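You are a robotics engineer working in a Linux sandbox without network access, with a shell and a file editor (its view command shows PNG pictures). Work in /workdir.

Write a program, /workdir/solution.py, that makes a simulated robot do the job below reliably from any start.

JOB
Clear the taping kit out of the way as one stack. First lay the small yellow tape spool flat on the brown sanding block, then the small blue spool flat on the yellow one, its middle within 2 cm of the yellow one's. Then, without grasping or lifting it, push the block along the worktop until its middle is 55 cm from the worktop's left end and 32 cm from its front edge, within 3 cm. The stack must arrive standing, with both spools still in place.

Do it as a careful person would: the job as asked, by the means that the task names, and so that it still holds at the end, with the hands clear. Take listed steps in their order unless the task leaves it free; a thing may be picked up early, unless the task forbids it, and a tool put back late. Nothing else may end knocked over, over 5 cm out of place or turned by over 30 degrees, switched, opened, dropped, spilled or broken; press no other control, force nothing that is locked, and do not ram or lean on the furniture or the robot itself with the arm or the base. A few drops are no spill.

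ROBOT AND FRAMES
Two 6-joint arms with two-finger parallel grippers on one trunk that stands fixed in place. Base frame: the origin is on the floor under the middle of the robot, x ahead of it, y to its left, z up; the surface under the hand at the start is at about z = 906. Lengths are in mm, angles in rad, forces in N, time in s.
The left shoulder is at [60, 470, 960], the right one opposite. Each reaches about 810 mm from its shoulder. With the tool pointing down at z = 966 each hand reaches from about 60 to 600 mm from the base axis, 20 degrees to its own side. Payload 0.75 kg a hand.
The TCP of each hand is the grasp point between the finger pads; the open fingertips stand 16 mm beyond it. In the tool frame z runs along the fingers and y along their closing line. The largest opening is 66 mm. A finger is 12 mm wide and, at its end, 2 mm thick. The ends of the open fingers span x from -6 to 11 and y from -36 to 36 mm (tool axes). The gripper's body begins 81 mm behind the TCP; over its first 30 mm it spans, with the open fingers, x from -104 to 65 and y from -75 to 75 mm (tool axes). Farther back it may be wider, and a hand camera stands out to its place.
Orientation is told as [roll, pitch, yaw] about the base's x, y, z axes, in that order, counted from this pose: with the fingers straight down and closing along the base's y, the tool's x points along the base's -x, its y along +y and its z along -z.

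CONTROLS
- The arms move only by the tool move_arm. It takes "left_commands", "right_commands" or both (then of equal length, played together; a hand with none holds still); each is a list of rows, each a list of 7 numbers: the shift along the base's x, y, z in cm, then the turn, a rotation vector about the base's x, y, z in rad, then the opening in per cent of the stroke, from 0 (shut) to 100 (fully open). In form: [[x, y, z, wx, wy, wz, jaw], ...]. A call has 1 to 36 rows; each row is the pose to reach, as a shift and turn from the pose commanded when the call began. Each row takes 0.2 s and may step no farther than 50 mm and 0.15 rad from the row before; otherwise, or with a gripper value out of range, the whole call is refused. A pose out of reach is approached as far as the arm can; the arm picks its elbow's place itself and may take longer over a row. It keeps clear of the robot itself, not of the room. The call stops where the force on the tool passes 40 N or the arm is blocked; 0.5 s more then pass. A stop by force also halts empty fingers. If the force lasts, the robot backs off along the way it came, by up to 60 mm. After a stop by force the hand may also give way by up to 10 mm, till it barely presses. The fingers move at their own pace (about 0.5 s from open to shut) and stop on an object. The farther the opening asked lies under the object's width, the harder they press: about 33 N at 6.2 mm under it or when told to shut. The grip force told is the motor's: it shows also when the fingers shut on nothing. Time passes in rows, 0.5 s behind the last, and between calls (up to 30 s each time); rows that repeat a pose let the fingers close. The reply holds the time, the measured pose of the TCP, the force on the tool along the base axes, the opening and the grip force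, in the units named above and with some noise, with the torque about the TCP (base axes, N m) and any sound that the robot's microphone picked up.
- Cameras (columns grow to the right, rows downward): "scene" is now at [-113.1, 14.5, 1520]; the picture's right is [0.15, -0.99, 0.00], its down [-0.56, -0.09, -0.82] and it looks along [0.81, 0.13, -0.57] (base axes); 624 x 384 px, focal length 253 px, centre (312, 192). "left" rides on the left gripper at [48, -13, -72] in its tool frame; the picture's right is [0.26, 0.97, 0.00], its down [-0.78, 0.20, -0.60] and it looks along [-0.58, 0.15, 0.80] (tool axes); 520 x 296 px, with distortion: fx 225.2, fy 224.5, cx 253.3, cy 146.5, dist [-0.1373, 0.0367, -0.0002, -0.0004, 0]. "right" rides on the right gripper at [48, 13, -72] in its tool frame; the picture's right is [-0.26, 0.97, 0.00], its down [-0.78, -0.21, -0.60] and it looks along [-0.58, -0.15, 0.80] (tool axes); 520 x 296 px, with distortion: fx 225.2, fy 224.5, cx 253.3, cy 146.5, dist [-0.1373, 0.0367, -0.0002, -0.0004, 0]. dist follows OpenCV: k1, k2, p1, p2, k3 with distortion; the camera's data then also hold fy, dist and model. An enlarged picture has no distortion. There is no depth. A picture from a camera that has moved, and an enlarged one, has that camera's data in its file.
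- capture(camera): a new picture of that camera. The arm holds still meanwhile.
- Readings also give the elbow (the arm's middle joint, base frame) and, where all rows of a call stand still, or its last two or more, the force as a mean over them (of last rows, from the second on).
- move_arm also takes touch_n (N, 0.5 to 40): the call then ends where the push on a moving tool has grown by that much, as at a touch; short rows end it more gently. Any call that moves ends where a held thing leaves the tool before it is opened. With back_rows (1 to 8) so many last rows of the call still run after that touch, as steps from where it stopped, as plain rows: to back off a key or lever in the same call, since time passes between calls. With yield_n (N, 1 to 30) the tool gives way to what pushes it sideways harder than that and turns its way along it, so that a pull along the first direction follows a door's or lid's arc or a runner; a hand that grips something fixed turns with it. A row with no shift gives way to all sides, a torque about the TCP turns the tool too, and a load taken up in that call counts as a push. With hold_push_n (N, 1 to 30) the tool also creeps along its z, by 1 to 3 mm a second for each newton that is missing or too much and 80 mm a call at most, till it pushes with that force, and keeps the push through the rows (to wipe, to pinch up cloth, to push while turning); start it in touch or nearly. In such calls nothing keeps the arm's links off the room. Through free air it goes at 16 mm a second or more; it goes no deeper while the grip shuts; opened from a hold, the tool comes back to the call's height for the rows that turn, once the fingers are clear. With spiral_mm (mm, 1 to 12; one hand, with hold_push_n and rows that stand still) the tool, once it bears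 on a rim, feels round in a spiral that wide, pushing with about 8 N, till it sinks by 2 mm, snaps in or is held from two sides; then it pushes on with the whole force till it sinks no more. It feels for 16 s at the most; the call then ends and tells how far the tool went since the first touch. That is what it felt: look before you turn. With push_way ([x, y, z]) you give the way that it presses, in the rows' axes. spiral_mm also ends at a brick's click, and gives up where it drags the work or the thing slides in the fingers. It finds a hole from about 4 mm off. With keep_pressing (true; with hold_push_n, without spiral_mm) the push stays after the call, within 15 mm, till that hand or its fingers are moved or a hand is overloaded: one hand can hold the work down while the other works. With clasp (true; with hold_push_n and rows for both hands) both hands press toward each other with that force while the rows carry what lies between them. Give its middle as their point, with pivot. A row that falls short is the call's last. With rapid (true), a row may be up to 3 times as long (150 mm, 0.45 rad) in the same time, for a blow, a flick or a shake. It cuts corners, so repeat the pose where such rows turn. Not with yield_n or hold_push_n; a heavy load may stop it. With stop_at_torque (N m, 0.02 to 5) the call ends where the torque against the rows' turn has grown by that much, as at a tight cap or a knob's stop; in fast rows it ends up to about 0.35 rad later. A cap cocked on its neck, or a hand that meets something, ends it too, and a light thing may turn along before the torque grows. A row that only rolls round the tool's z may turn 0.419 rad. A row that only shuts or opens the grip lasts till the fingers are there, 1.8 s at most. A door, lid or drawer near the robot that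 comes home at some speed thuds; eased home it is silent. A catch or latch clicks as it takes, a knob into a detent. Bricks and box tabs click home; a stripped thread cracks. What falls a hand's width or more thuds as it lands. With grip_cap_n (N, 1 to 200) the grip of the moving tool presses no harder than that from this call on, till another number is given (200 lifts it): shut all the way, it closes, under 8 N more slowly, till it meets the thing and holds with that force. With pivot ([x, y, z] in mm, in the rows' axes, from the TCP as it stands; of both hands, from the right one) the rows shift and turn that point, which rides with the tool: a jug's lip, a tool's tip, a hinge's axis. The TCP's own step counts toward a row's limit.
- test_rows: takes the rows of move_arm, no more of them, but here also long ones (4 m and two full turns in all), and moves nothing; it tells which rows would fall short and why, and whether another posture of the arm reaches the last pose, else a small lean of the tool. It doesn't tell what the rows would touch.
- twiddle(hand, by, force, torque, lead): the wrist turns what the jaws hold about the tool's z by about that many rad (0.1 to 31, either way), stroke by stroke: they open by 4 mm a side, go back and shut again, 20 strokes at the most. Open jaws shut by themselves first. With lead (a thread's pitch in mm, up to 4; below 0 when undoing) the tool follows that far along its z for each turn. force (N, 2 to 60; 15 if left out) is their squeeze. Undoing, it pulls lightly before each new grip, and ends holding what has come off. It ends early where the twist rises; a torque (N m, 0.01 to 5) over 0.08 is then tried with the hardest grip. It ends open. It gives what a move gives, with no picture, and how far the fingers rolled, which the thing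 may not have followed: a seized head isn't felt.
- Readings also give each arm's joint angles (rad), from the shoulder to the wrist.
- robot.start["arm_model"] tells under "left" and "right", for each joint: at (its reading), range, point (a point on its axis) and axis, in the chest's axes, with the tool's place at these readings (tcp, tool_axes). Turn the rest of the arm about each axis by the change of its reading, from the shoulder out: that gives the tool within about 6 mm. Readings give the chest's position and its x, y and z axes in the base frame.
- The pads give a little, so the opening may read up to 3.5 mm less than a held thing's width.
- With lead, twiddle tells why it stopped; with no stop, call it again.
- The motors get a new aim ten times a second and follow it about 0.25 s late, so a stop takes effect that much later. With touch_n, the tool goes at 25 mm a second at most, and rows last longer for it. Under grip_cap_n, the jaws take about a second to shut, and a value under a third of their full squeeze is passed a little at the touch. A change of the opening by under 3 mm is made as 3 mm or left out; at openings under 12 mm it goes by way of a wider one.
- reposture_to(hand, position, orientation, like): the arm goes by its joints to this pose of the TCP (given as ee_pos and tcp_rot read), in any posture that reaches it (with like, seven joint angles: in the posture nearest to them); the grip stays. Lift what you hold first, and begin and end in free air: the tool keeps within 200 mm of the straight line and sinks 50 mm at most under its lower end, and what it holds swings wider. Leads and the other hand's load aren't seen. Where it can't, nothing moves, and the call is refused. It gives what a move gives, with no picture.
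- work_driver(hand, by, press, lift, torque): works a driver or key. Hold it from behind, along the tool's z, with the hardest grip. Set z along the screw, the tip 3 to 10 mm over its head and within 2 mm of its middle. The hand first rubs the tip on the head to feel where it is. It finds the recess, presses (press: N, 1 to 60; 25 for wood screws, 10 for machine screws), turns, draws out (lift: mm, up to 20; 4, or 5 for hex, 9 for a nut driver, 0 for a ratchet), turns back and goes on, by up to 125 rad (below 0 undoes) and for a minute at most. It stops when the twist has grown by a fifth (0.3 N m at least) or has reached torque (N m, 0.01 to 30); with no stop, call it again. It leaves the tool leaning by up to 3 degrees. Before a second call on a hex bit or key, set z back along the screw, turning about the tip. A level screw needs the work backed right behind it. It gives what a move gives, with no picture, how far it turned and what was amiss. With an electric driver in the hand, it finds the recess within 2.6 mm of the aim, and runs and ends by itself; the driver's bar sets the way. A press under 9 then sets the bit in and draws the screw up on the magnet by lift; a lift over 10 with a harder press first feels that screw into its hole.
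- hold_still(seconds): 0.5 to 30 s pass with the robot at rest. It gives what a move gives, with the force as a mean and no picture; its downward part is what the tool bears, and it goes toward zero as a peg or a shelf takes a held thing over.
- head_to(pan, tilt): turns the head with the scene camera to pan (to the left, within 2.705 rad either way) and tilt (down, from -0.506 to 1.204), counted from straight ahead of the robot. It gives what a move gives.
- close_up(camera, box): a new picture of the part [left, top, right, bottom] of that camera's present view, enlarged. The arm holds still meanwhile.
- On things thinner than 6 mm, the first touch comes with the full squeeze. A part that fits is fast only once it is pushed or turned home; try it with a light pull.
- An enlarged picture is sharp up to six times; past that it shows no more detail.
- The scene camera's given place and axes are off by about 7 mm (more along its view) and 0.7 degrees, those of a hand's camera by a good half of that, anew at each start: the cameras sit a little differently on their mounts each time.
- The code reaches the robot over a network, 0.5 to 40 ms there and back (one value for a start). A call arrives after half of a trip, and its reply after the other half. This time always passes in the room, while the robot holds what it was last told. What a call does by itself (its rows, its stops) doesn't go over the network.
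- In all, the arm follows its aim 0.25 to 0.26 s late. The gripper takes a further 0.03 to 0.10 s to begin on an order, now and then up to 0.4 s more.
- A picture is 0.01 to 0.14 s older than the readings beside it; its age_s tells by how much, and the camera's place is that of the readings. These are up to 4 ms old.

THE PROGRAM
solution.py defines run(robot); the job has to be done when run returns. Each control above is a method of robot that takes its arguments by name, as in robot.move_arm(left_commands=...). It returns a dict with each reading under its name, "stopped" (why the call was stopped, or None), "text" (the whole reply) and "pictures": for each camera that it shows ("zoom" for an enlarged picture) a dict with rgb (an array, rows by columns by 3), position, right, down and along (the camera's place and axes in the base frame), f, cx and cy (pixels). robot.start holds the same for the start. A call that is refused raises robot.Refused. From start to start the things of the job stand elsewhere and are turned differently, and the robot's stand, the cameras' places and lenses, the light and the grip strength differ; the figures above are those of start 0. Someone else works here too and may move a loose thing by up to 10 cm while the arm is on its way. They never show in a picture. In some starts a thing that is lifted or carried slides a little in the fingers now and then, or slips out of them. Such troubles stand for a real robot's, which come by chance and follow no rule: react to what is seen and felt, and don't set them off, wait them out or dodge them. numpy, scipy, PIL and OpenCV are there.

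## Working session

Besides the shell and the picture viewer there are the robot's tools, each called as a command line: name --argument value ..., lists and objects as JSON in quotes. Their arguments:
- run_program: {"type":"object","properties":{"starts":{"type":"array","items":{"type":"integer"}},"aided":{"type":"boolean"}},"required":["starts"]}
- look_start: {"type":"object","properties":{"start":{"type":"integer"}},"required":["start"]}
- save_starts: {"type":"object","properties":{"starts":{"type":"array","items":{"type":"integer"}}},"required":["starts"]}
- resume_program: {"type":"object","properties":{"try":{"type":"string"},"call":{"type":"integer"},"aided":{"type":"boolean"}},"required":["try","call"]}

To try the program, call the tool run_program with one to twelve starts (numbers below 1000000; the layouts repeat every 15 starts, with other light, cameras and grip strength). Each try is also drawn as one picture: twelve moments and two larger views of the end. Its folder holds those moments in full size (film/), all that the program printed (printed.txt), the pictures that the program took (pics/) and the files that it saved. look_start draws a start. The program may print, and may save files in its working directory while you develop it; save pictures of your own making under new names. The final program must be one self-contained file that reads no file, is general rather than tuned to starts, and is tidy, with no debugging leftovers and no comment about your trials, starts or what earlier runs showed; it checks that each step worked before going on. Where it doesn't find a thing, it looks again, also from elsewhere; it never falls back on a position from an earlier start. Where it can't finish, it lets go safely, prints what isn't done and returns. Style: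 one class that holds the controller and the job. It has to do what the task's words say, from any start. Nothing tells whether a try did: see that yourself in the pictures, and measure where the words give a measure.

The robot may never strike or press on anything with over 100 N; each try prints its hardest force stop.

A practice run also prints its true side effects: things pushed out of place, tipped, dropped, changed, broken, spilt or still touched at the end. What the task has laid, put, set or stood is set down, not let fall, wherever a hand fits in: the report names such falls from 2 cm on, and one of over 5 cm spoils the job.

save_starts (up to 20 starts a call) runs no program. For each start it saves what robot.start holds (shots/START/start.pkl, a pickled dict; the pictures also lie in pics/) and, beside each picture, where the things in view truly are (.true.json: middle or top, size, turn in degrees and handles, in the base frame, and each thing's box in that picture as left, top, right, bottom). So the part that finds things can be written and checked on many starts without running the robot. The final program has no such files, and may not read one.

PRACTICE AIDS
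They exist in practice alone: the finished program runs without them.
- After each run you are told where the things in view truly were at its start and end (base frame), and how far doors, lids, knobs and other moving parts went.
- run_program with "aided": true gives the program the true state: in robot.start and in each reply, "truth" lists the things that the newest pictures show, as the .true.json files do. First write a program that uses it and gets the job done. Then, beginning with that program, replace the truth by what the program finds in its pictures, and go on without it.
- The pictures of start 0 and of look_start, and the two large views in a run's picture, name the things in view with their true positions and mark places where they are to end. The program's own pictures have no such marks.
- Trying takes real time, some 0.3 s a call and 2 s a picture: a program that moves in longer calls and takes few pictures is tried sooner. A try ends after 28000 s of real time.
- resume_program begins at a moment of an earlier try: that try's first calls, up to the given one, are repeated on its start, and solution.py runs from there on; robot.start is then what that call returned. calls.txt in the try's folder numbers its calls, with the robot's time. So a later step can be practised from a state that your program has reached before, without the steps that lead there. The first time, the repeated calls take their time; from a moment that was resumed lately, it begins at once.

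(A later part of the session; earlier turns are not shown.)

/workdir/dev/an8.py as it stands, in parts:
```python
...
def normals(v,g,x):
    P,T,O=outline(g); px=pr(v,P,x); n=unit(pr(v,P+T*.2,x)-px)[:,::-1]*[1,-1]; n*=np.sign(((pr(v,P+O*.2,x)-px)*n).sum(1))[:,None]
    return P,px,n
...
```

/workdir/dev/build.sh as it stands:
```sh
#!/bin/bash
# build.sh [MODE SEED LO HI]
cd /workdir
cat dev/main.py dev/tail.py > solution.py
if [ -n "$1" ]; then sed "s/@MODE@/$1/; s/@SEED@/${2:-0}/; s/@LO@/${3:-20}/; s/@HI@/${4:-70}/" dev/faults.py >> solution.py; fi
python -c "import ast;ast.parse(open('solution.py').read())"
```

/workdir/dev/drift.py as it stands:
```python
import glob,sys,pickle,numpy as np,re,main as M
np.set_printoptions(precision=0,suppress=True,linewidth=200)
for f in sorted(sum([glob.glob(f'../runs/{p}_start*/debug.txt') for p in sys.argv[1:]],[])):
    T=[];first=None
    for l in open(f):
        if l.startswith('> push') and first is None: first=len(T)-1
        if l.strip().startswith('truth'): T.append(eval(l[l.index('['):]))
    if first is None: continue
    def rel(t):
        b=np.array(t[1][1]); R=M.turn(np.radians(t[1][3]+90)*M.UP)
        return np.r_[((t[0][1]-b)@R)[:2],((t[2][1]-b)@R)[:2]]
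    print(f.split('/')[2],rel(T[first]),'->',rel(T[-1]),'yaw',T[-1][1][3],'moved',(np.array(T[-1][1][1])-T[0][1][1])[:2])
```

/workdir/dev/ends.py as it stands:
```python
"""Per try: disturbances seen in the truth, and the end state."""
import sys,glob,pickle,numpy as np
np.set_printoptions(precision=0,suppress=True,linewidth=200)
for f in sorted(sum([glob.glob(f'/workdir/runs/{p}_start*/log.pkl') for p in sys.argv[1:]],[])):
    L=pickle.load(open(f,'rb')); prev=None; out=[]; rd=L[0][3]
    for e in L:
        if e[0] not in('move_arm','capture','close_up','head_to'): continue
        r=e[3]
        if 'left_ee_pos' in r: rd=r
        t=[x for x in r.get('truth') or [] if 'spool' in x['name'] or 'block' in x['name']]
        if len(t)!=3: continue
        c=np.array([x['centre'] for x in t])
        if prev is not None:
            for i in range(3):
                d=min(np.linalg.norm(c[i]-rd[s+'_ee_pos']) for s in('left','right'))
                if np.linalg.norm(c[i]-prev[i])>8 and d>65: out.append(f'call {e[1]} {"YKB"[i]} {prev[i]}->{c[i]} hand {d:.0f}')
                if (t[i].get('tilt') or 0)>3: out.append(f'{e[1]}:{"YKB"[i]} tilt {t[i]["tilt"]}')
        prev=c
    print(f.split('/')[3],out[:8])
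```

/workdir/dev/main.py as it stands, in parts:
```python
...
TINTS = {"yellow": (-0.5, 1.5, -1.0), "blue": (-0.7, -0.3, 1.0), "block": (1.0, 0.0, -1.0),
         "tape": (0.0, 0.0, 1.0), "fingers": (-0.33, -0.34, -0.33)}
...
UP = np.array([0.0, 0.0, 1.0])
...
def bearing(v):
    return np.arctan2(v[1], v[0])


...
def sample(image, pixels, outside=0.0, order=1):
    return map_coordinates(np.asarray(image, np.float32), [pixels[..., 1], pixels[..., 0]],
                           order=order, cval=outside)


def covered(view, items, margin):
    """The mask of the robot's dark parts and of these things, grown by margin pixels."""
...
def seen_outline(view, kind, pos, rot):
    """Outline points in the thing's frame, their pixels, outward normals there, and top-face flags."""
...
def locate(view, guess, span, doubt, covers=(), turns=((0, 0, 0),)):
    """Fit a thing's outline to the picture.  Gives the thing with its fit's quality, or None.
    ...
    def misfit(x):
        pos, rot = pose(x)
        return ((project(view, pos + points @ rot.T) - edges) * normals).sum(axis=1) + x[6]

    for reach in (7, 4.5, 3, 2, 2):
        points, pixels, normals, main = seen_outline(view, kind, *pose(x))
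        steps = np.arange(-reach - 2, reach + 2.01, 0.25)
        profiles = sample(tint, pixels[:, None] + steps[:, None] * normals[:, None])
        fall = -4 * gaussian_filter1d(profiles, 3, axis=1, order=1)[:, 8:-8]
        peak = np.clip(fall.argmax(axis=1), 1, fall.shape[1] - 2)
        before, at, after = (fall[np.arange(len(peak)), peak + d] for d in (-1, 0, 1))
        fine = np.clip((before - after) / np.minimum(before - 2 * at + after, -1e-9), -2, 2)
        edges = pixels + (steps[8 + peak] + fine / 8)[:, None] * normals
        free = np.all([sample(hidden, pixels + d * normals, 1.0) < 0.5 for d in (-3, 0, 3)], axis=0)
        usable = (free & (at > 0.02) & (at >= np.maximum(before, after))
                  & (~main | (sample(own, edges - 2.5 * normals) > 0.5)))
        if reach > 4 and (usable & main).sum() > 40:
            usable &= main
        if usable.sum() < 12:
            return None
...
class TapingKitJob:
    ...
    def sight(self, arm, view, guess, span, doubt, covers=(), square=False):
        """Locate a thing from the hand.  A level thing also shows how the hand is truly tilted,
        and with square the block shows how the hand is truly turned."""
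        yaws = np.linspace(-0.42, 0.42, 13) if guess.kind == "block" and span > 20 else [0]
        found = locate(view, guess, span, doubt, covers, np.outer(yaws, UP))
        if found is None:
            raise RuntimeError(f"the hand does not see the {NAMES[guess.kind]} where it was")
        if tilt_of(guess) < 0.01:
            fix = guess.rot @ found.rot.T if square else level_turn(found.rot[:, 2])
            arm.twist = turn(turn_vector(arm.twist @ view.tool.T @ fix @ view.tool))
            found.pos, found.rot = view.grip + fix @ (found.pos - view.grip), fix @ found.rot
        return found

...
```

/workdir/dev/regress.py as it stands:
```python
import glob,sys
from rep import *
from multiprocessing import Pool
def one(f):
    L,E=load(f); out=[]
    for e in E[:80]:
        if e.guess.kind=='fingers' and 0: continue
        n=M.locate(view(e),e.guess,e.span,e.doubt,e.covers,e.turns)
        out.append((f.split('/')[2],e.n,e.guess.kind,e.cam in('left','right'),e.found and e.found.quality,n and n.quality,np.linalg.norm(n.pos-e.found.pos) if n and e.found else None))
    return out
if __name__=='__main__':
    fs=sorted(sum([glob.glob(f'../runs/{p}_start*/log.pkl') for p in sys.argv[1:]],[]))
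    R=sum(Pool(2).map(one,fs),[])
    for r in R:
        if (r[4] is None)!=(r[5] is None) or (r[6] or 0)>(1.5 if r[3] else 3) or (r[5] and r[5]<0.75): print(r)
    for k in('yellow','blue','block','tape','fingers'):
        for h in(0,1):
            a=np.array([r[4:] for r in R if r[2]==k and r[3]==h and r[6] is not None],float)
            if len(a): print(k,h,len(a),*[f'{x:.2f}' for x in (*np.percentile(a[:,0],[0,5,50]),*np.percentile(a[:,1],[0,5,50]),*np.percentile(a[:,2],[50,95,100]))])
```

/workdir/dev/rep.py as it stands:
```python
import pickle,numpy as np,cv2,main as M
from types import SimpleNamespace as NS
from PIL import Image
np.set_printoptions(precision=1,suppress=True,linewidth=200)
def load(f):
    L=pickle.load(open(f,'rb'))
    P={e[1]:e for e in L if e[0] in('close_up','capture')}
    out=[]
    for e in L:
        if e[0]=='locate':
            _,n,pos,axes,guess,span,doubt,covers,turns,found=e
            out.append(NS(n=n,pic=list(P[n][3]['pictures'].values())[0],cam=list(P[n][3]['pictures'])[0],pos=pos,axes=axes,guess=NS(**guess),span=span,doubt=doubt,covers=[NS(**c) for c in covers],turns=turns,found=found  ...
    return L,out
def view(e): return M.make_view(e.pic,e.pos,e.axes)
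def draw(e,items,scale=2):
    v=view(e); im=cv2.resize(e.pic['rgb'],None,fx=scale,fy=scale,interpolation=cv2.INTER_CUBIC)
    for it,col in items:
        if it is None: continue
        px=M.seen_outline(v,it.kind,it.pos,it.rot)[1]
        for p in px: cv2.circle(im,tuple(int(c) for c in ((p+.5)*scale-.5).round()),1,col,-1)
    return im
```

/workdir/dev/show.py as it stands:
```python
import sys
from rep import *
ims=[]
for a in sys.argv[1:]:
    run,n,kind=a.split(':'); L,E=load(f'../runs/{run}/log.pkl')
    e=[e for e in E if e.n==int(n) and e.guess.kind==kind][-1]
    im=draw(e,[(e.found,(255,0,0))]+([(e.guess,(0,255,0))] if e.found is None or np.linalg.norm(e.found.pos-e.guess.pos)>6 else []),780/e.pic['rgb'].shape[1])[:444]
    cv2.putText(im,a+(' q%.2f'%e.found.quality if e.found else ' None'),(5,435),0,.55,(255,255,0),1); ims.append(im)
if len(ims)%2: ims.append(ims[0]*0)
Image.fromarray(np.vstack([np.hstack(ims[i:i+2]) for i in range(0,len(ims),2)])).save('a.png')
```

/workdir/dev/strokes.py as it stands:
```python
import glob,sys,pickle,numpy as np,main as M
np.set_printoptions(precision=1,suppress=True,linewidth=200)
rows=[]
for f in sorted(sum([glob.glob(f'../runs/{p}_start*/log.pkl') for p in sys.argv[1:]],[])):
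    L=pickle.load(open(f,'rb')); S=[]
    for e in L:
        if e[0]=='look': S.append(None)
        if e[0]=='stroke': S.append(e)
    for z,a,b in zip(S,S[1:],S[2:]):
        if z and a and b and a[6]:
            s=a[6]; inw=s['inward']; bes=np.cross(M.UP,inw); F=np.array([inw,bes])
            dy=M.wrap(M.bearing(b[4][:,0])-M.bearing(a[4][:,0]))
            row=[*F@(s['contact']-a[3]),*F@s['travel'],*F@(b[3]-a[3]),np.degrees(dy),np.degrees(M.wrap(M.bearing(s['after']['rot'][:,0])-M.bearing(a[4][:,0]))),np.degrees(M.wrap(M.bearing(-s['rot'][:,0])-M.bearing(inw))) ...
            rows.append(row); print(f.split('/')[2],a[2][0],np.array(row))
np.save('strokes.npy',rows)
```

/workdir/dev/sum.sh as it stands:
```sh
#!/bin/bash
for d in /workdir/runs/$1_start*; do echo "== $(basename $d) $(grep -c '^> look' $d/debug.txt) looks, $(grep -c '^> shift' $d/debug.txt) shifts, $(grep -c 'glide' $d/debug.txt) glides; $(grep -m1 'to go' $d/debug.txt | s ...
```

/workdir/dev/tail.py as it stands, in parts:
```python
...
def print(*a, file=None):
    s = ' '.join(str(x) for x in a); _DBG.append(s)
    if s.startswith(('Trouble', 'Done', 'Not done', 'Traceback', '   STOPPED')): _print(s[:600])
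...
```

```bash
cd /workdir/dev && ./sum.sh 018 && python drift.py 018 && python ends.py 018 && python stats.py 018 | cut -c1-260
```

```text
== 018_start44 7 looks, 1 shifts, 67 glides; to go [105.1  43.6]
Trouble INJECTED goal [-44.  36.   0.]
Done: the stack stands 513 mm from the left end and 280 mm from the front.
== 018_start49 6 looks, 0 shifts, 66 glides; to go [105.4  71.7]
Trouble INJECTED goal [-43.  65.   0.]
Done: the stack stands 490 mm from the left end and 279 mm from the front.
== 018_start52 7 looks, 0 shifts, 65 glides; to go [99.8 42.3]
Trouble INJECTED goal [-49.  36.   0.]
Done: the stack stands 512 mm from the left end and 268 mm from the front.
== 018_start53 9 looks, 1 shifts, 86 glides; to go [136.8 -50.8]
Trouble INJECTED goal [-12. -58.   0.]
Done: the stack stands 614 mm from the left end and 309 mm from the front.
== 018_start54 6 looks, 0 shifts, 55 glides; to go [ 97.8 -39.3]
Trouble INJECTED goal [-52. -44.   0.]
Done: the stack stands 589 mm from the left end and 267 mm from the front.
== 018_start55 7 looks, 1 shifts, 77 glides; to go [100.9  59. ]
Trouble INJECTED goal [-48.  51.   0.]
Done: the stack stands 504 mm from the left end and 273 mm from the front.
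== 018_start56 5 looks, 0 shifts, 42 glides; to go [68.3  7. ]
Trouble INJECTED goal [-80.  -1.   0.]
Done: the stack stands 554 mm from the left end and 238 mm from the front.
== 018_start57 7 looks, 1 shifts, 67 glides; to go [84.4 66.2]
Trouble INJECTED goal [-64.  62.   0.]
Done: the stack stands 499 mm from the left end and 254 mm from the front.
== 018_start58 9 looks, 1 shifts, 91 glides; to go [115.7  96.5]
Trouble INJECTED goal [-33.  89.   0.]
Done: the stack stands 452 mm from the left end and 293 mm from the front.
== 018_start59 7 looks, 1 shifts, 68 glides; to go [90.8 31. ]
Trouble INJECTED goal [-59.  24.   0.]
Done: the stack stands 527 mm from the left end and 264 mm from the front.
018_start44 [-1.  2.  0.  2.] -> [-2.  1. -1.  2.] yaw -86.0 moved [108.  44.]
018_start49 [0. 1. 1. 1.] -> [-2. -2. -1. -3.] yaw -74.0 moved [106.  67.]
018_start52 [0. 0. 1. 1.] -> [0. 2. 1. 3.] yaw -85.0 moved [97. 45.]
018_start53 [-2.  1. -3.  0.] -> [ 2.  0.  1. -2.] yaw -94.0 moved [138. -56.]
018_start54 [0. 0. 0. 0.] -> [ 1. -5.  3. -8.] yaw -101.0 moved [ 97. -32.]
018_start55 [1. 0. 3. 0.] -> [ 1. -1.  0. -3.] yaw -79.0 moved [100.  52.]
018_start56 [ 0. -1.  1. -1.] -> [-2.  1. -1.  3.] yaw -83.0 moved [67.  4.]
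018_start57 [ 1. -1.  2. -2.] -> [-0. -3. -0. -5.] yaw -67.0 moved [82. 56.]
018_start58 [0. 2. 2. 2.] -> [-2. -1. -2. -1.] yaw -87.0 moved [122. 104.]
018_start59 [-1. -1.  0.  0.] -> [-1. -1. -1. -1.] yaw -90.0 moved [93. 29.]
018_start44 ['call 97 Y [398. 152. 943.]->[400. 172. 943.] hand 66', 'call 97 K [399. 150. 921.]->[401. 171. 921.] hand 67', 'call 97 B [399. 152. 958.]->[401. 172. 958.] hand 69']
018_start49 ['call 79 Y [499. 151. 943.]->[500. 171. 943.] hand 79', 'call 79 K [499. 150. 921.]->[500. 171. 921.] hand 81', 'call 79 B [500. 151. 958.]->[501. 171. 958.] hand 81', 'call 86 Y [500. 171. 943.]->[505. 194. 943.] hand 81', 'call 86 K [500. 171. 921.]->[505. 194. 921.] hand 82', 'call 86 B [501. 171. 958.]->[505. 193. 958.] hand 82']
018_start52 ['call 76 K [ 400. -100.  921.]->[401. -76. 921.] hand 66', 'call 76 B [401. -99. 958.]->[404. -76. 958.] hand 70', 'call 129 Y [498. -69. 943.]->[497. -54. 943.] hand 66', 'call 129 K [498. -72. 921.]->[497. -55. 921.] hand 67', 'call 129 B [498. -66. 958.]->[498. -52. 958.] hand 71']
018_start53 ['call 100 Y [448. 101. 943.]->[452.  78. 943.] hand 66', 'call 100 K [450. 100. 921.]->[451.  77. 921.] hand 69', 'call 100 B [447. 100. 958.]->[452.  77. 958.] hand 70', 'call 153 Y [569.  65. 943.]->[570.  45. 943.] hand 71', 'call 153 K [570.  67. 921.]->[567.  47. 921.] hand 70', 'call 153 B [567.  62. 958.]->[569.  42. 958.] hand 77']
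018_start54 ['call 72 Y [ 400. -200.  943.]->[ 405. -223.  943.] hand 69', 'call 72 K [ 400. -200.  921.]->[ 401. -224.  921.] hand 68', 'call 72 B [ 400. -200.  958.]->[ 406. -224.  958.] hand 74']
018_start55 ['call 102 Y [401. 100. 943.]->[404. 122. 943.] hand 84', 'call 102 K [400. 100. 921.]->[403. 122. 921.] hand 84', 'call 102 B [403. 100. 958.]->[404. 121. 958.] hand 86', 'call 109 Y [404. 122. 943.]->[410. 143. 943.] hand 84', 'call 109 K [403. 123. 921.]->[409. 144. 921.] hand 85', 'call 109 B [404. 121. 958.]->[410. 142. 958.] hand 86']
018_start56 []
018_start57 ['call 96 Y [452. 152. 943.]->[455. 172. 943.] hand 67', 'call 96 K [451. 153. 921.]->[455. 174. 921.] hand 71', 'call 96 B [453. 151. 958.]->[455. 171. 958.] hand 69', 'call 106 Y [455. 172. 943.]->[458. 195. 943.] hand 66', 'call 106 K [455. 174. 921.]->[459. 196. 921.] hand 70', 'call 106 B [455. 171. 958.]->[458. 193. 958.] hand 67']
018_start58 ['call 100 B [452. 152. 958.]->[454. 175. 958.] hand 69', 'call 109 B [454. 175. 958.]->[458. 197. 958.] hand 66', 'call 118 B [458. 197. 958.]->[463. 223. 958.] hand 67', 'call 164 Y [544. 223. 943.]->[535. 242. 943.] hand 72', 'call 164 K [545. 225. 921.]->[537. 244. 921.] hand 74', 'call 164 B [544. 223. 958.]->[535. 241. 958.] hand 75']
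018_start59 ['51:Y tilt 4', '52:Y tilt 4', 'call 100 K [400. 150. 921.]->[403. 173. 921.] hand 66', 'call 100 B [400. 150. 958.]->[402. 173. 958.] hand 66']
018_start44 maxF 37; 018_start49 maxF 36; 018_start52 maxF 22; 018_start53 maxF 29; 018_start54 maxF 37; 018_start55 maxF 35; 018_start56 maxF 25; 018_start57 maxF 33; 018_start58 maxF 33; 018_start59 maxF 31; 
(False, 'block', 8) 22 median 0.98 [(0.89, '018_start49', 34), (0.9, '018_start56', 30), (0.9, '018_start49', 32), (0.95, '018_start55', 86)]
(False, 'block', 10) 5 median 0.98 [(0.97, '018_start59', 82), (0.97, '018_start59', 54), (0.98, '018_start52', 58), (1.0, '018_start55', 59)]
(False, 'block', 18) 20 median 0.97 [(0.62, '018_start56', 28), (0.91, '018_start49', 30), (0.94, '018_start59', 52), (0.95, '018_start44', 52)]
(False, 'block', 24) 74 median 0.99 [(0.88, '018_start59', 96), (0.88, '018_start53', 103), (0.89, '018_start58', 114), (0.9, '018_start49', 72)]
(False, 'block', 40) 34 median 0.99 [(0.78, '018_start52', 123), (0.81, '018_start52', 72), (0.86, '018_start53', 94), (0.88, '018_start53', 147)]
(False, 'blue', 6) 10 median 0.99 [(0.97, '018_start52', 48), (0.98, '018_start57', 70), (0.98, '018_start58', 72), (0.98, '018_start54', 46)]
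(False, 'blue', 8) 54 median 0.97 [(0.8, '018_start52', 54), (0.83, '018_start52', 58), (0.85, '018_start52', 62), (0.86, '018_start52', 56)]
(False, 'blue', 14) 10 median 0.98 [(0.95, '018_start58', 68), (0.96, '018_start55', 73), (0.98, '018_start57', 66), (0.98, '018_start59', 68)]
(False, 'blue', 42) 10 median 0.96 [(0.91, '018_start58', 66), (0.94, '018_start57', 64), (0.94, '018_start59', 66), (0.94, '018_start55', 71)]
(False, 'fingers', 15) 16 median 1.00 [(0.98, '018_start58', 14), (0.98, '018_start59', 38), (1.0, '018_start44', 14), (1.0, '018_start44', 38)]
(False, 'yellow', 6) 16 median 0.99 [(0.78, '018_start56', 20), (0.94, '018_start58', 22), (0.96, '018_start55', 22), (0.97, '018_start59', 20)]
(False, 'yellow', 8) 77 median 0.96 [(0.71, '018_start56', 30), (0.74, '018_start56', 28), (0.83, '018_start56', 26), (0.84, '018_start44', 52)]
(False, 'yellow', 14) 16 median 0.98 [(0.96, '018_start55', 42), (0.96, '018_start44', 16), (0.96, '018_start52', 16), (0.96, '018_start59', 16)]
(False, 'yellow', 42) 16 median 0.96 [(0.91, '018_start44', 14), (0.93, '018_start58', 40), (0.93, '018_start53', 14), (0.94, '018_start55', 40)]
(True, 'block', 22) 90 median 1.00 [(0.93, '018_start58', 126), (0.95, '018_start49', 94), (0.96, '018_start57', 114), (0.96, '018_start55', 117)]
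(True, 'blue', 36) 70 median 0.99 [(0.98, '018_start59', 10), (0.99, '018_start44', 86), (0.99, '018_start55', 133), (0.99, '018_start55', 10)]
(True, 'tape', 17) 44 median 1.00 [(1.0, '018_start44', 87), (1.0, '018_start44', 104), (1.0, '018_start44', 129), (1.0, '018_start44', 143)]
(True, 'yellow', 36) 26 median 1.00 [(0.97, '018_start54', 37), (0.98, '018_start52', 39), (0.99, '018_start59', 35), (0.99, '018_start55', 37)]
scale [0.5 0.6 0.5 0.6 0.6 0.6 0.4 0.3 0.5 0.5] 1.0050797499951212
```

```bash
cd /workdir/dev && python strokes.py 018 | cut -c1-140 | head -60; grep -n "STEERING\|FRICTION_RADIUS" main.py
```

```text
018_start44 l [-55.   11.   22.3   3.1  -1.9   0.1  -0.1  -4.  -40.1]
018_start44 l [-55.   11.   22.3   3.1  20.5  -3.9  -5.9  -4.  -40.1]
018_start44 l [-31.   -8.8  40.9  -2.7   0.1   0.7   0.5  14.5 -14.9]
018_start44 l [-31.   -8.4  40.6  -2.6  38.8   5.2  21.6  13.8 -14.9]
018_start44 l [-31.   -0.5  32.2  -0.2   1.6   0.2   0.5   0.7 -14.9]
018_start44 l [-31.   -0.1  30.7  -0.   32.1   2.8   4.6   0.1 -14.9]
018_start44 l [-31.    5.4  35.4   1.9  34.9  -4.7 -17.2  -8.  -14.9]
018_start49 l [-55.   11.   22.3   3.1  -0.7  -0.1  -0.2  -4.  -63. ]
018_start49 l [-55.   11.   22.3   3.1  20.3  -1.2  -4.1  -4.  -63. ]
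018_start49 l [-55.   11.   22.3   3.1  22.9  -3.7  -6.8  -4.  -63. ]
018_start49 l [-31.  -12.8  44.   -3.3  -0.6  -0.9   0.1  21.  -14.9]
018_start49 l [-31.  -12.9  44.1  -3.3  38.2   5.9  23.1  21.2 -14.9]
018_start49 l [-31.   -5.1  39.   -1.7  37.7   5.9  18.5   8.5 -14.9]
018_start49 l [-31.    6.2  31.    2.2  -0.3  -1.2  -0.   -8.1 -14.9]
018_start49 l [-31.    5.8  30.4   2.1  30.1  -3.1 -14.8  -7.4 -14.9]
018_start52 r [-55.   11.   22.3   3.1  26.4  -0.3  -3.6  -4.  -14.9]
018_start52 r [-31.   -7.5  40.1  -2.4  -0.3  -0.7  -0.1  12.3  14.9]
018_start52 r [-31.   -7.7  40.2  -2.4  39.7   1.6   4.8  12.6  14.9]
018_start52 r [-31.   -6.1  39.4  -2.   39.    0.8   4.3  10.1  14.9]
018_start52 r [-31.   -3.8  20.6  -1.2  20.8  -0.6   0.4   3.4  14.9]
018_start52 r [-55.    7.2  14.8   1.5  -6.1  -6.4   0.   -1.8 -14.9]
018_start52 r [-55.    7.2  14.8   1.5   0.8   0.6  -0.4  -1.8 -14.9]
018_start52 r [-55.    7.5  14.1   1.5  18.    0.3  -2.   -1.7 -14.9]
018_start53 l [-55.  -11.   22.3  -3.1  23.5   0.3   4.    4.   14.9]
018_start53 l [-31.    7.   39.8   2.2   0.6   0.4  -0.1 -11.5 -14.9]
018_start53 l [-31.    7.1  39.9   2.3  39.8  -2.4  -5.9 -11.7 -14.9]
018_start53 l [-31.    8.2  40.5   2.5  41.5  -1.9  -6.  -13.5 -14.9]
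018_start53 l [-31.    4.9  38.9   1.6  39.3  -0.   -1.6  -8.  -14.9]
018_start53 l [-55.  -11.   18.1  -2.6   0.2  -1.4   0.    3.2  14.9]
018_start53 l [-55.  -11.   18.1  -2.6  -0.4   0.4   0.3   3.2  14.9]
018_start53 l [-55.  -11.   18.4  -2.6  21.6   0.3   2.6   3.3  14.9]
018_start53 l [-31.   -4.3  20.   -1.3   1.    0.3   0.    3.7 -14.9]
018_start53 l [-31.   -4.3  20.   -1.3   0.3   0.5   0.    3.7 -14.9]
018_start53 l [-31.   -4.1  19.6  -1.3  20.7   1.1   3.3   3.4 -14.9]
018_start54 r [-55.  -11.   22.3  -3.1  -0.2   0.9  -0.1   4.   14.9]
018_start54 r [-55.  -11.   22.3  -3.1  23.8   1.1   2.7   4.   14.9]
018_start54 r [-31.    5.8  39.3   1.9   0.3  -0.6  -0.1  -9.6  14.9]
018_start54 r [-31.    5.6  39.2   1.8  38.1  -1.5  -6.   -9.2  14.9]
018_start54 r [-31.    3.6  24.9   1.2  24.6  -0.4  -4.5  -3.8  14.9]
018_start54 r [-31.    1.4  35.    0.5  33.7  -1.4  -3.3  -2.1  14.9]
018_start55 l [-55.   11.   22.3   3.1  -0.6   1.3  -0.2  -4.  -63. ]
018_start55 l [-55.   11.   22.3   3.1  21.9  -2.6  -5.4  -4.  -63. ]
018_start55 l [-55.   11.   22.3   3.1  21.8  -5.1  -6.7  -4.  -63. ]
018_start55 l [-31.   -9.6  41.4  -2.9  -2.2  -0.9  -0.1  15.8 -14.9]
018_start55 l [-31.   -9.8  41.6  -2.9  36.7   5.1  19.4  16.1 -14.9]
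018_start55 l [-31.   -3.3  23.9  -1.1  -3.1  -2.6  -0.6   3.4 -14.9]
018_start55 l [-31.   -3.7  38.5  -1.2  37.6   3.3  12.7   6.1 -14.9]
018_start55 l [-31.    3.9  20.7   1.3  -1.4  -0.9  -0.3  -3.5 -14.9]
018_start55 l [-31.    3.4  21.7   1.1  21.7  -1.   -8.9  -3.2 -14.9]
018_start56 l [-31.   -2.5  34.5  -0.9   0.2  -0.1   0.1   3.7 -14.9]
018_start56 l [-31.   -2.5  34.2  -0.9  33.8   1.3   3.4   3.7 -14.9]
018_start56 l [-31.   -0.7  35.1  -0.2  34.3   1.9   3.1   1.  -14.9]
018_start57 l [-55.   11.   22.3   3.1   0.6   0.9  -0.2  -4.  -63. ]
018_start57 l [-55.   11.   22.3   3.1  20.6  -4.   -5.6  -4.  -63. ]
018_start57 l [-55.   11.   22.3   3.1   1.9   1.8   0.4  -4.  -40.1]
018_start57 l [-55.   11.   22.3   3.1  22.6  -2.5  -4.4  -4.  -40.1]
018_start57 l [-31.  -10.7  42.3  -3.1  -0.8   0.2   0.1  17.7 -14.9]
018_start57 l [-31.  -10.6  42.2  -3.   37.7   5.8  22.2  17.5 -14.9]
018_start57 l [-31.   -2.8  37.1  -1.   35.5   3.4  10.3   4.5 -14.9]
018_start58 l [-55.   11.   22.3   3.1  -0.1  -0.4  -0.3  -4.  -63. ]
51:FRICTION_RADIUS, STEERING_ANGLE, STEERING_LENGTH = 19.0, 0.45, 60.0
971:            steer = np.arctan2(way @ np.cross(UP, axis), max(way @ axis, STEERING_LENGTH))
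972:            askew = wrap(bearing(inward) - bearing(axis)) - np.clip(steer, -STEERING_ANGLE, STEERING_ANGLE)
973:            resistance = depth ** 2 + FRICTION_RADIUS ** 2
974:            offset = np.clip(askew * resistance / STEERING_LENGTH, 20 - width, width - 20)
```

```bash
cd /workdir/dev && python show.py 018_start56:28:block 018_start56:28:yellow 018_start56:20:yellow 018_start56:30:block; sed -n 14,48p ../runs/018_start56/debug.txt | cut -c1-200
```

```text
> take call 12 t 11.8 left yellow yaw -57 pitch 0.60
     glide 13 left to [ 382.9  -23.1 1003.6] len 529 err [ 1.   1.5 -4.4] rot 0.5 F 21 open 65.9
   locate fingers pic14 span 15: [-1.2 -0.7 -4.1] d [-1.2 -0.7 -4.1] tilt [0.  0.1] yaw 0.1 q 1.00
   locate yellow pic14 span 42: [407.4 -77.4 925.3] d [-8.  -4.7  4.8] tilt [2.9 2.8] yaw 113.6 q 0.99
     glide 15 left to [393.2 -46.2 968.4] len 41 err [ 0.6  1.3 -0.2] rot 0.4 F 23 open 65.9
   locate yellow pic16 span 14: [410.6 -72.7 924.6] d [-0.6  1.   0.6] tilt [0.1 0.1] yaw 113.5 q 0.99
     glide 17 left to [402.  -59.5 944. ] len 29 err [-0.3 -0.2  0.7] rot 0.4 F 22 open 65.9
   locate yellow pic18 span 8: [410.5 -73.1 925.3] d [-0.1 -0.4  0.7] tilt [-0.3  0.1] yaw 113.5 q 0.94
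     glide 19 left to [410.4 -73.  921.6] len 28 err [-0.4 -0.4 -1. ] rot 0.2 F 25 open 65.9
   locate yellow pic20 span 6: [409.4 -73.1 924.6] d [-1.1 -0.  -0.6] tilt [-0.1  0.1] yaw 113.5 q 0.78
      truth 21 [('thread', [409.0, -74.0, 914.0], 0, ''), ('sandin', [500.0, 150.0, 921.0], 0, -90.0), ('thread', [401.0, 173.0, 913.0], 0, '')]
      truth 22 [('thread', [408.0, -72.0, 926.0], 1, ''), ('sandin', [500.0, 150.0, 921.0], 0, -90.0), ('thread', [401.0, 173.0, 913.0], 0, '')]
     glide 22 left to [410.1 -73.5 938.6] len 17 err [-0.2  0.8 -3.8] rot 0.5 F 10 open 52.3
   locate yellow pic23 span 8: [408.  -70.8 938.5] d [-0.4  0.7 -0.4] tilt [ 0.5 -0.6] yaw 113.7 q 0.84
> lay_on call 23 t 27.3 left block yaw -35 pitch 0.60
      truth 24 [('thread', [450.0, 29.0, 933.0], 0, ''), ('sandin', [500.0, 150.0, 921.0], 0, -90.0), ('thread', [401.0, 173.0, 913.0], 0, '')]
     glide 24 left to [452.9  31.  939.3] len 112 err [-0.2 -0.8  1.6] rot 0.3 F 25 open 52.3
      truth 25 [('thread', [451.0, 31.0, 956.0], 0, ''), ('sandin', [500.0, 150.0, 921.0], 0, -90.0), ('thread', [401.0, 173.0, 913.0], 0, '')]
     glide 25 left to [452.9  31.  964.3] len 23 err [ 0.2  1.1 -0.9] rot 0.2 F 10 open 52.3
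   locate yellow pic26 span 8: [451.6  33.5 967.1] d [ 0.1 -0.1 -0.1] tilt [0.4 0.1] yaw 123.7 q 0.83
      truth 27 [('thread', [498.0, 147.0, 959.0], 0, ''), ('sandin', [500.0, 150.0, 921.0], 0, -90.0), ('thread', [401.0, 173.0, 913.0], 0, '')]
     glide 27 left to [500.9 151.2 964.3] len 128 err [-0.5 -1.9  2.4] rot 0.3 F 21 open 52.3
   locate yellow pic28 span 8: [497.7 151.3 970.8] d [-0.7  0.6  0.4] tilt [0.4 0.6] yaw 134.7 q 0.74
   locate block pic28 span 18: [501.  151.3 938.2] d [ 1.2 -0.8 -2. ] tilt [0. 0.] yaw 93.1 q 0.62
      truth 29 [('thread', [500.0, 149.0, 944.0], 0, ''), ('sandin', [500.0, 150.0, 921.0], 0, -90.0), ('thread', [401.0, 173.0, 913.0], 0, '')]
     glide 29 left to [502.9 149.8 949.1] len 18 err [-0.4  1.6  1.9] rot 0.4 F 6 open 52.3
   locate yellow pic30 span 8: [500.3 153.  954.8] d [ 0.3 -0.3 -0.2] tilt [0.1 0.2] yaw 135.2 q 0.71
   locate block pic30 span 8: [500.2 153.6 938.8] d [-0.9  2.3  0.7] tilt [0. 0.] yaw 94.1 q 0.90
> let_go call 30 t 36.4 left
      truth 31 [('thread', [500.0, 149.0, 943.0], 0, ''), ('sandin', [500.0, 150.0, 921.0], 0, -90.0), ('thread', [401.0, 173.0, 913.0], 0, '')]
     glide 32 left to [496.7 156.1 973.5] len 25 err [ 1.6  1.  -1.8] rot 0.7 F 10 open 65.9
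     glide 33 left to [ 484.5  166.5 1005.1] len 37 err [ 0.4 -1.2  0.9] rot 0.3 F 12 open 65.9
     glide 34 left to [ 230.  470. 1120.] len 413 err [-2.1 -2.6  5. ] rot 0.8 F 11 open 65.9
> look call 34 t 45.8
   locate blue pic36 span 36: [407.5 175.1 920.8] d [ 11.3   2.8 -10.2] tilt [ 0.7 -0.1] yaw 20.6 q 0.99
```

View /workdir/dev/a.png

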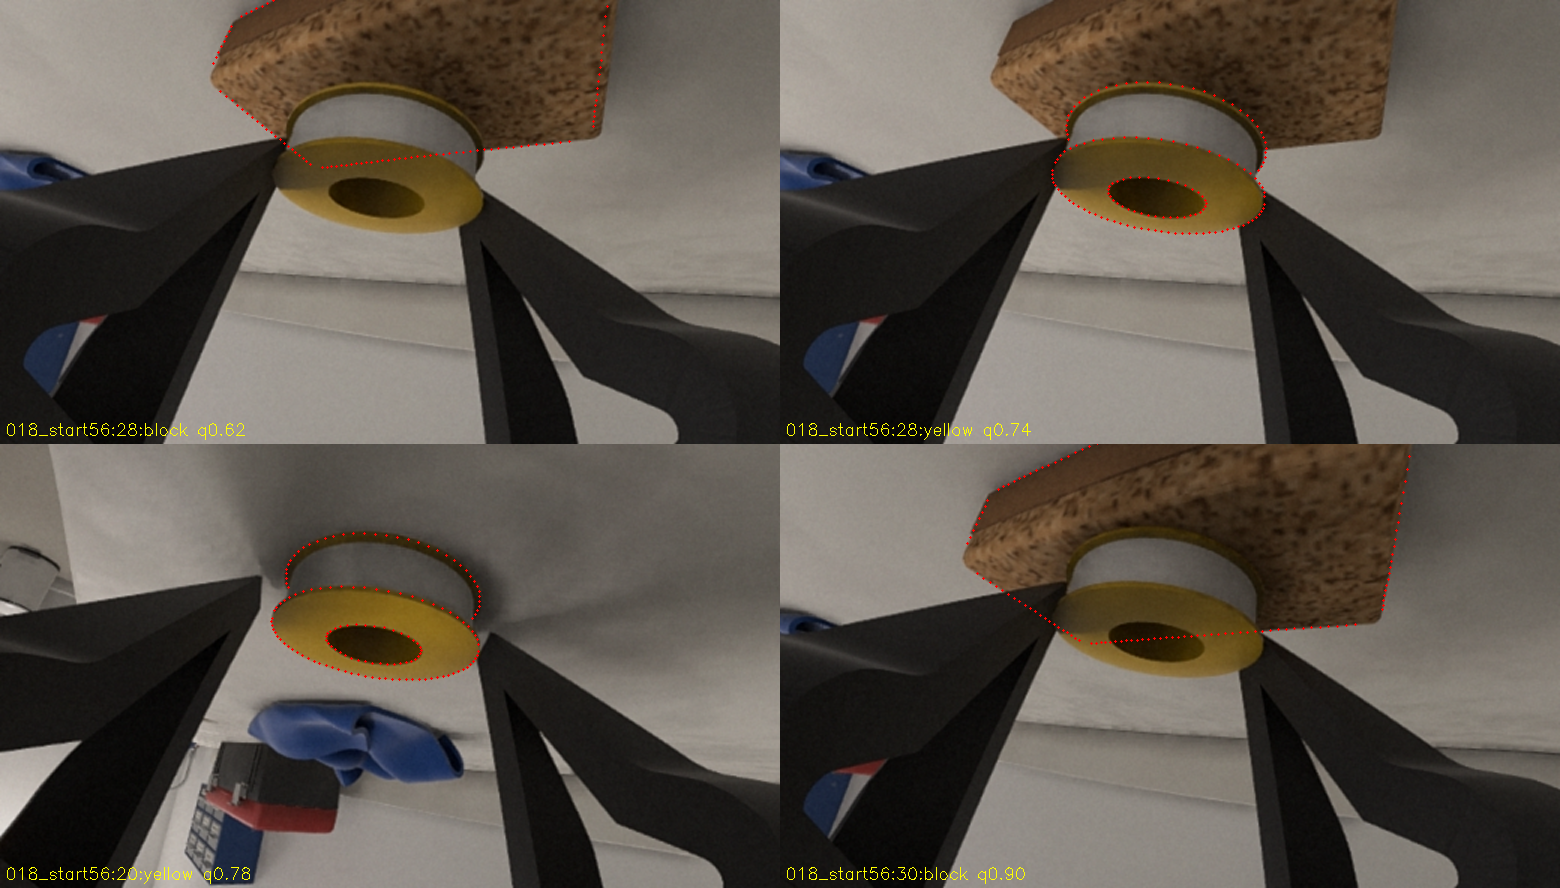

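```bash
cd /workdir/dev && python - <<'E'
s=open('main.py').read()
def rep(a,b):
    global s
    assert s.count(a)==1,(s.count(a),a)
    s=s.replace(a,b)
rep("""        fall = -4 * gaussian_filter1d(profiles, 3, axis=1, order=1)[:, 8:-8]
        peak = np.clip(fall.argmax(axis=1), 1, fall.shape[1] - 2)
""","""        fall = -4 * gaussian_filter1d(profiles, 3, axis=1, order=1)[:, 8:-8]
        speckle = kind == "block" and sample(own, pixels[:, None] + (steps[8:-8, None] + 3.5) * normals[:, None])
        peak = np.clip((fall * (1 - 0.9 * speckle)).argmax(axis=1), 1, fall.shape[1] - 2)
""")
open('main.py','w').write(s)
E
sed -i 's/E\[:80\]/E[:120]/' regress.py; time python regress.py 018 016 013 012 | cut -c1-200 | tail -40
```

```text
('012_start40', 95, 'yellow', True, None, np.float64(0.8275862068965517), None)
('012_start40', 111, 'yellow', True, None, np.float64(0.8), None)
('012_start40', 125, 'yellow', True, None, np.float64(0.8482758620689655), None)
('012_start40', 139, 'yellow', True, None, np.float64(0.7730496453900709), None)
('012_start40', 153, 'yellow', True, None, np.float64(0.8321678321678322), None)
('012_start40', 167, 'yellow', True, None, np.float64(0.8142857142857143), None)
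('012_start40', 181, 'yellow', True, None, np.float64(0.7890625), None)
('012_start40', 195, 'yellow', True, None, np.float64(0.8396946564885496), None)
('012_start40', 209, 'yellow', True, None, np.float64(0.828125), None)
('012_start40', 223, 'yellow', True, None, np.float64(0.8333333333333334), None)
('012_start40', 237, 'yellow', True, None, np.float64(0.8062015503875969), None)
('013_start41', 20, 'yellow', True, np.float64(0.7464788732394366), np.float64(0.7464788732394366), np.float64(0.0))
('013_start41', 28, 'yellow', True, np.float64(0.7480916030534351), np.float64(0.7480916030534351), np.float64(0.0))
('013_start41', 30, 'yellow', True, np.float64(0.7131782945736435), np.float64(0.7131782945736435), np.float64(0.0))
('013_start44', 38, 'fingers', True, np.float64(0.7272727272727273), np.float64(0.7272727272727273), np.float64(0.0))
('013_start44', 40, 'fingers', True, np.float64(0.7424242424242424), np.float64(0.7424242424242424), np.float64(0.0))
('013_start44', 42, 'fingers', True, np.float64(0.7424242424242424), np.float64(0.7424242424242424), np.float64(0.0))
('013_start44', 44, 'fingers', True, np.float64(0.7272727272727273), np.float64(0.7272727272727273), np.float64(0.0))
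('013_start46', 40, 'fingers', True, np.float64(0.696969696969697), np.float64(0.696969696969697), np.float64(0.0))
('013_start46', 42, 'fingers', True, np.float64(0.696969696969697), np.float64(0.696969696969697), np.float64(0.0))
('013_start46', 44, 'fingers', True, np.float64(0.696969696969697), np.float64(0.696969696969697), np.float64(0.0))
('013_start46', 46, 'fingers', True, np.float64(0.7272727272727273), np.float64(0.7272727272727273), np.float64(0.0))
('016_start49', 98, 'blue', True, np.float64(0.6975308641975309), np.float64(0.6975308641975309), np.float64(0.0))
('016_start49', 101, 'blue', True, np.float64(0.7080745341614907), np.float64(0.7080745341614907), np.float64(0.0))
('016_start49', 119, 'blue', True, np.float64(0.6975308641975309), np.float64(0.6975308641975309), np.float64(0.0))
('016_start49', 121, 'blue', True, np.float64(0.70625), np.float64(0.70625), np.float64(0.0))
('016_start49', 123, 'blue', True, np.float64(0.6055555555555555), np.float64(0.6055555555555555), np.float64(0.0))
('016_start49', 126, 'blue', True, np.float64(0.6692307692307692), np.float64(0.6692307692307692), np.float64(0.0))
('016_start49', 128, 'blue', True, np.float64(0.708029197080292), np.float64(0.708029197080292), np.float64(0.0))
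('018_start56', 28, 'yellow', True, np.float64(0.7401574803149606), np.float64(0.7401574803149606), np.float64(0.0))
('018_start56', 28, 'block', True, np.float64(0.6226415094339622), np.float64(0.6226415094339622), np.float64(0.0))
('018_start56', 30, 'yellow', True, np.float64(0.7054263565891473), np.float64(0.7054263565891473), np.float64(0.0))
yellow 0 113 0.97 0.99 1.00 0.97 0.99 1.00 0.00 0.00 0.00
yellow 1 508 0.62 0.82 0.97 0.71 0.82 0.97 0.00 0.00 0.56
blue 0 270 0.93 0.95 1.00 0.93 0.95 1.00 0.00 0.00 0.00
blue 1 320 0.61 0.86 0.98 0.61 0.86 0.98 0.00 0.00 0.00
block 0 346 0.91 0.93 1.00 0.93 0.93 1.00 0.00 0.00 0.09
block 1 432 0.62 0.87 0.98 0.62 0.87 0.98 0.00 0.00 5.21
tape 0 157 0.88 0.94 1.00 0.88 0.94 1.00 0.00 0.00 0.00
fingers 1 65 0.70 0.73 1.00 0.70 0.73 1.00 0.00 0.00 0.00
real	2m0.771s
user	3m51.292s
sys	0m6.361s
```

```bash
cd /workdir/dev && python - <<'E'
from rep import *
L,E=load('../runs/018_start56/log.pkl')
e=[e for e in E if e.n==28 and e.guess.kind=='block'][0]; v=view(e)
tint=v.rgb@np.float32(M.TINTS['block'])
def up(a): return cv2.resize(a[0:130,330:440],None,fx=4,fy=4,interpolation=cv2.INTER_NEAREST)
g=lambda a:np.repeat((np.clip(a,0,1)*255).astype(np.uint8)[...,None],3,2)
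ims=[up(e.pic['rgb']),up(g(v.masks['block']*1.0)),up(g(tint*3)),up(g(M.covered(v,e.covers,1)*1.0))]
px=M.seen_outline(v,'block',e.found.pos,e.found.rot)[1]
for im in ims:
    for p in px: cv2.circle(im,tuple(int(c) for c in ((p-(330,0)+.5)*4-.5).round()),1,(255,0,0),-1)
Image.fromarray(np.hstack(ims)).save('a.png')
print(e.guess.pos,e.found.pos,np.degrees(M.bearing(e.guess.rot[:,0])),np.degrees(M.bearing(e.found.rot[:,0])))
E
```

```text
[499.8 152.1 940.1] [501.  151.3 938.2] 90.1622053225654 93.06368346936489
```

View /workdir/dev/a.png

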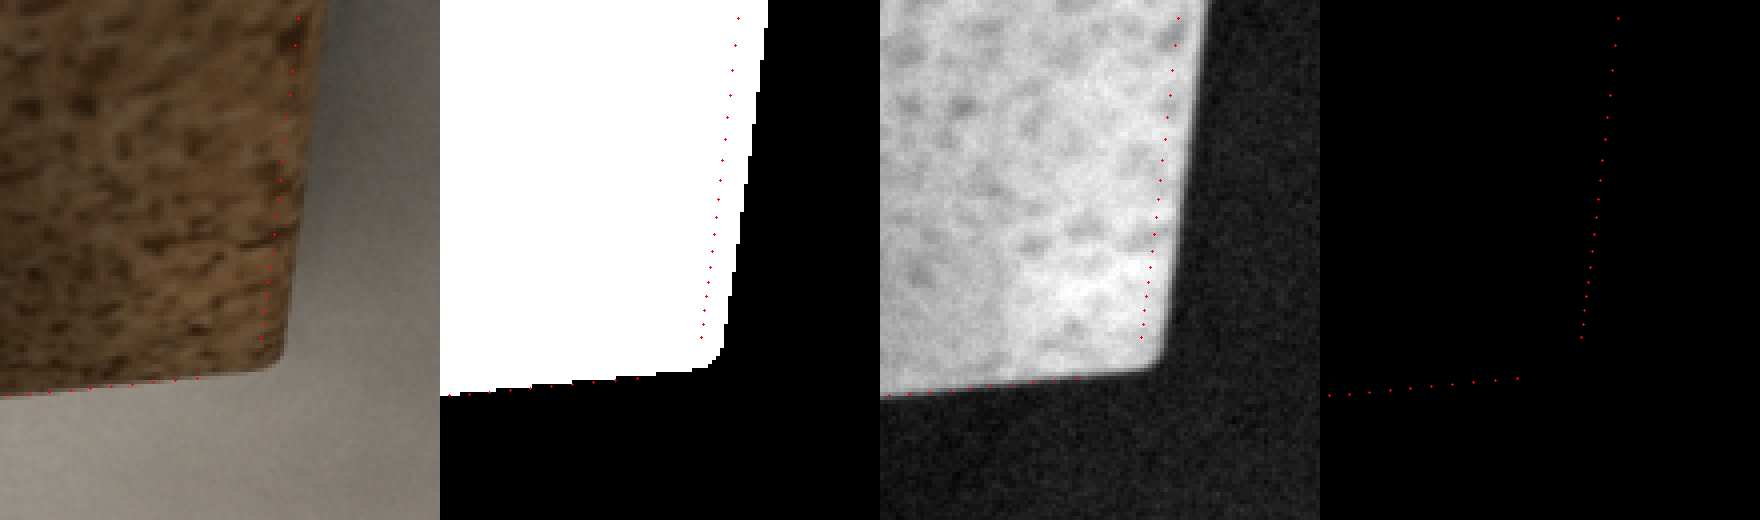

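```bash
cd /workdir/dev && python - <<'E'
s=open('main.py').read()
def rep(a,b):
    global s
    assert s.count(a)==1,(s.count(a),a)
    s=s.replace(a,b)
rep("""        speckle = kind == "block" and sample(own, pixels[:, None] + (steps[8:-8, None] + 3.5) * normals[:, None])
        peak = np.clip((fall * (1 - 0.9 * speckle)).argmax(axis=1), 1, fall.shape[1] - 2)
""","""        peak = np.clip(fall.argmax(axis=1), 1, fall.shape[1] - 2)
""")
rep("""        yaws = np.linspace(-0.42, 0.42, 13) if guess.kind == "block" and span > 20 else [0]
        found = locate(view, guess, span, doubt, covers, np.outer(yaws, UP))
""","""        steps = round(doubt[3] / 0.025)
        found = locate(view, guess, span, doubt, covers, np.outer(0.05 * np.arange(-steps, steps + 1), UP))
""")
open('main.py','w').write(s)
E
cat > tyaw.py <<'E'
import glob,sys
from rep import *
from multiprocessing import Pool
def one(f):
    L,E=load(f); out=[]
    for e in E[:120]:
        if e.guess.kind!='block' or e.cam not in('left','right') or e.span>20: continue
        k=round(e.doubt[3]/0.025); v=view(e)
        n=M.locate(v,e.guess,e.span,e.doubt,e.covers,np.outer(0.05*np.arange(-k,k+1),M.UP))
        out.append((f.split('/')[2],e.n,e.span,round(float(e.found.quality),2) if e.found else 0,round(float(n.quality),2) if n else 0,round(float(np.linalg.norm(n.pos-e.found.pos)),1) if n and e.found else 99))
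    return out
if __name__=='__main__':
    fs=sorted(sum([glob.glob(f'../runs/{p}_start*/log.pkl') for p in sys.argv[1:]],[]))
    R=sum(Pool(2).map(one,fs),[]); print(len(R))
    for r in R:
        if r[5]>0.6 or min(r[3:5])<0.85: print(r)
E
python tyaw.py 018 016 013 012 011 010
```

```text
multiprocessing.pool.RemoteTraceback: 
"""
Traceback (most recent call last):
  File "/workdir/dev/tyaw.py", line 8, in one
    k=round(e.doubt[3]/0.025); v=view(e)
            ~~~~~~~^^^
IndexError: tuple index out of range
"""

The above exception was the direct cause of the following exception:

Traceback (most recent call last):
  File "/workdir/dev/tyaw.py", line 14, in <module>
    R=sum(Pool(2).map(one,fs),[]); print(len(R))
          ~~~~~~~~~~~^^^^^^^^
IndexError: tuple index out of range
```

```bash
cd /workdir/dev && python tyaw.py 018 016 013 012
```

```text
156
('012_start33', 28, 18, 0, 0, 99)
('012_start36', 56, 18, 0, 0, 99)
('012_start37', 28, 18, 0, 0, 99)
('012_start41', 30, 18, 0, 0, 99)
('018_start56', 28, 18, 0.62, 0.89, 2.3)
```

```bash
cd /workdir/dev && ./build.sh dropY 0 15 90
```

```text
(no output)
```

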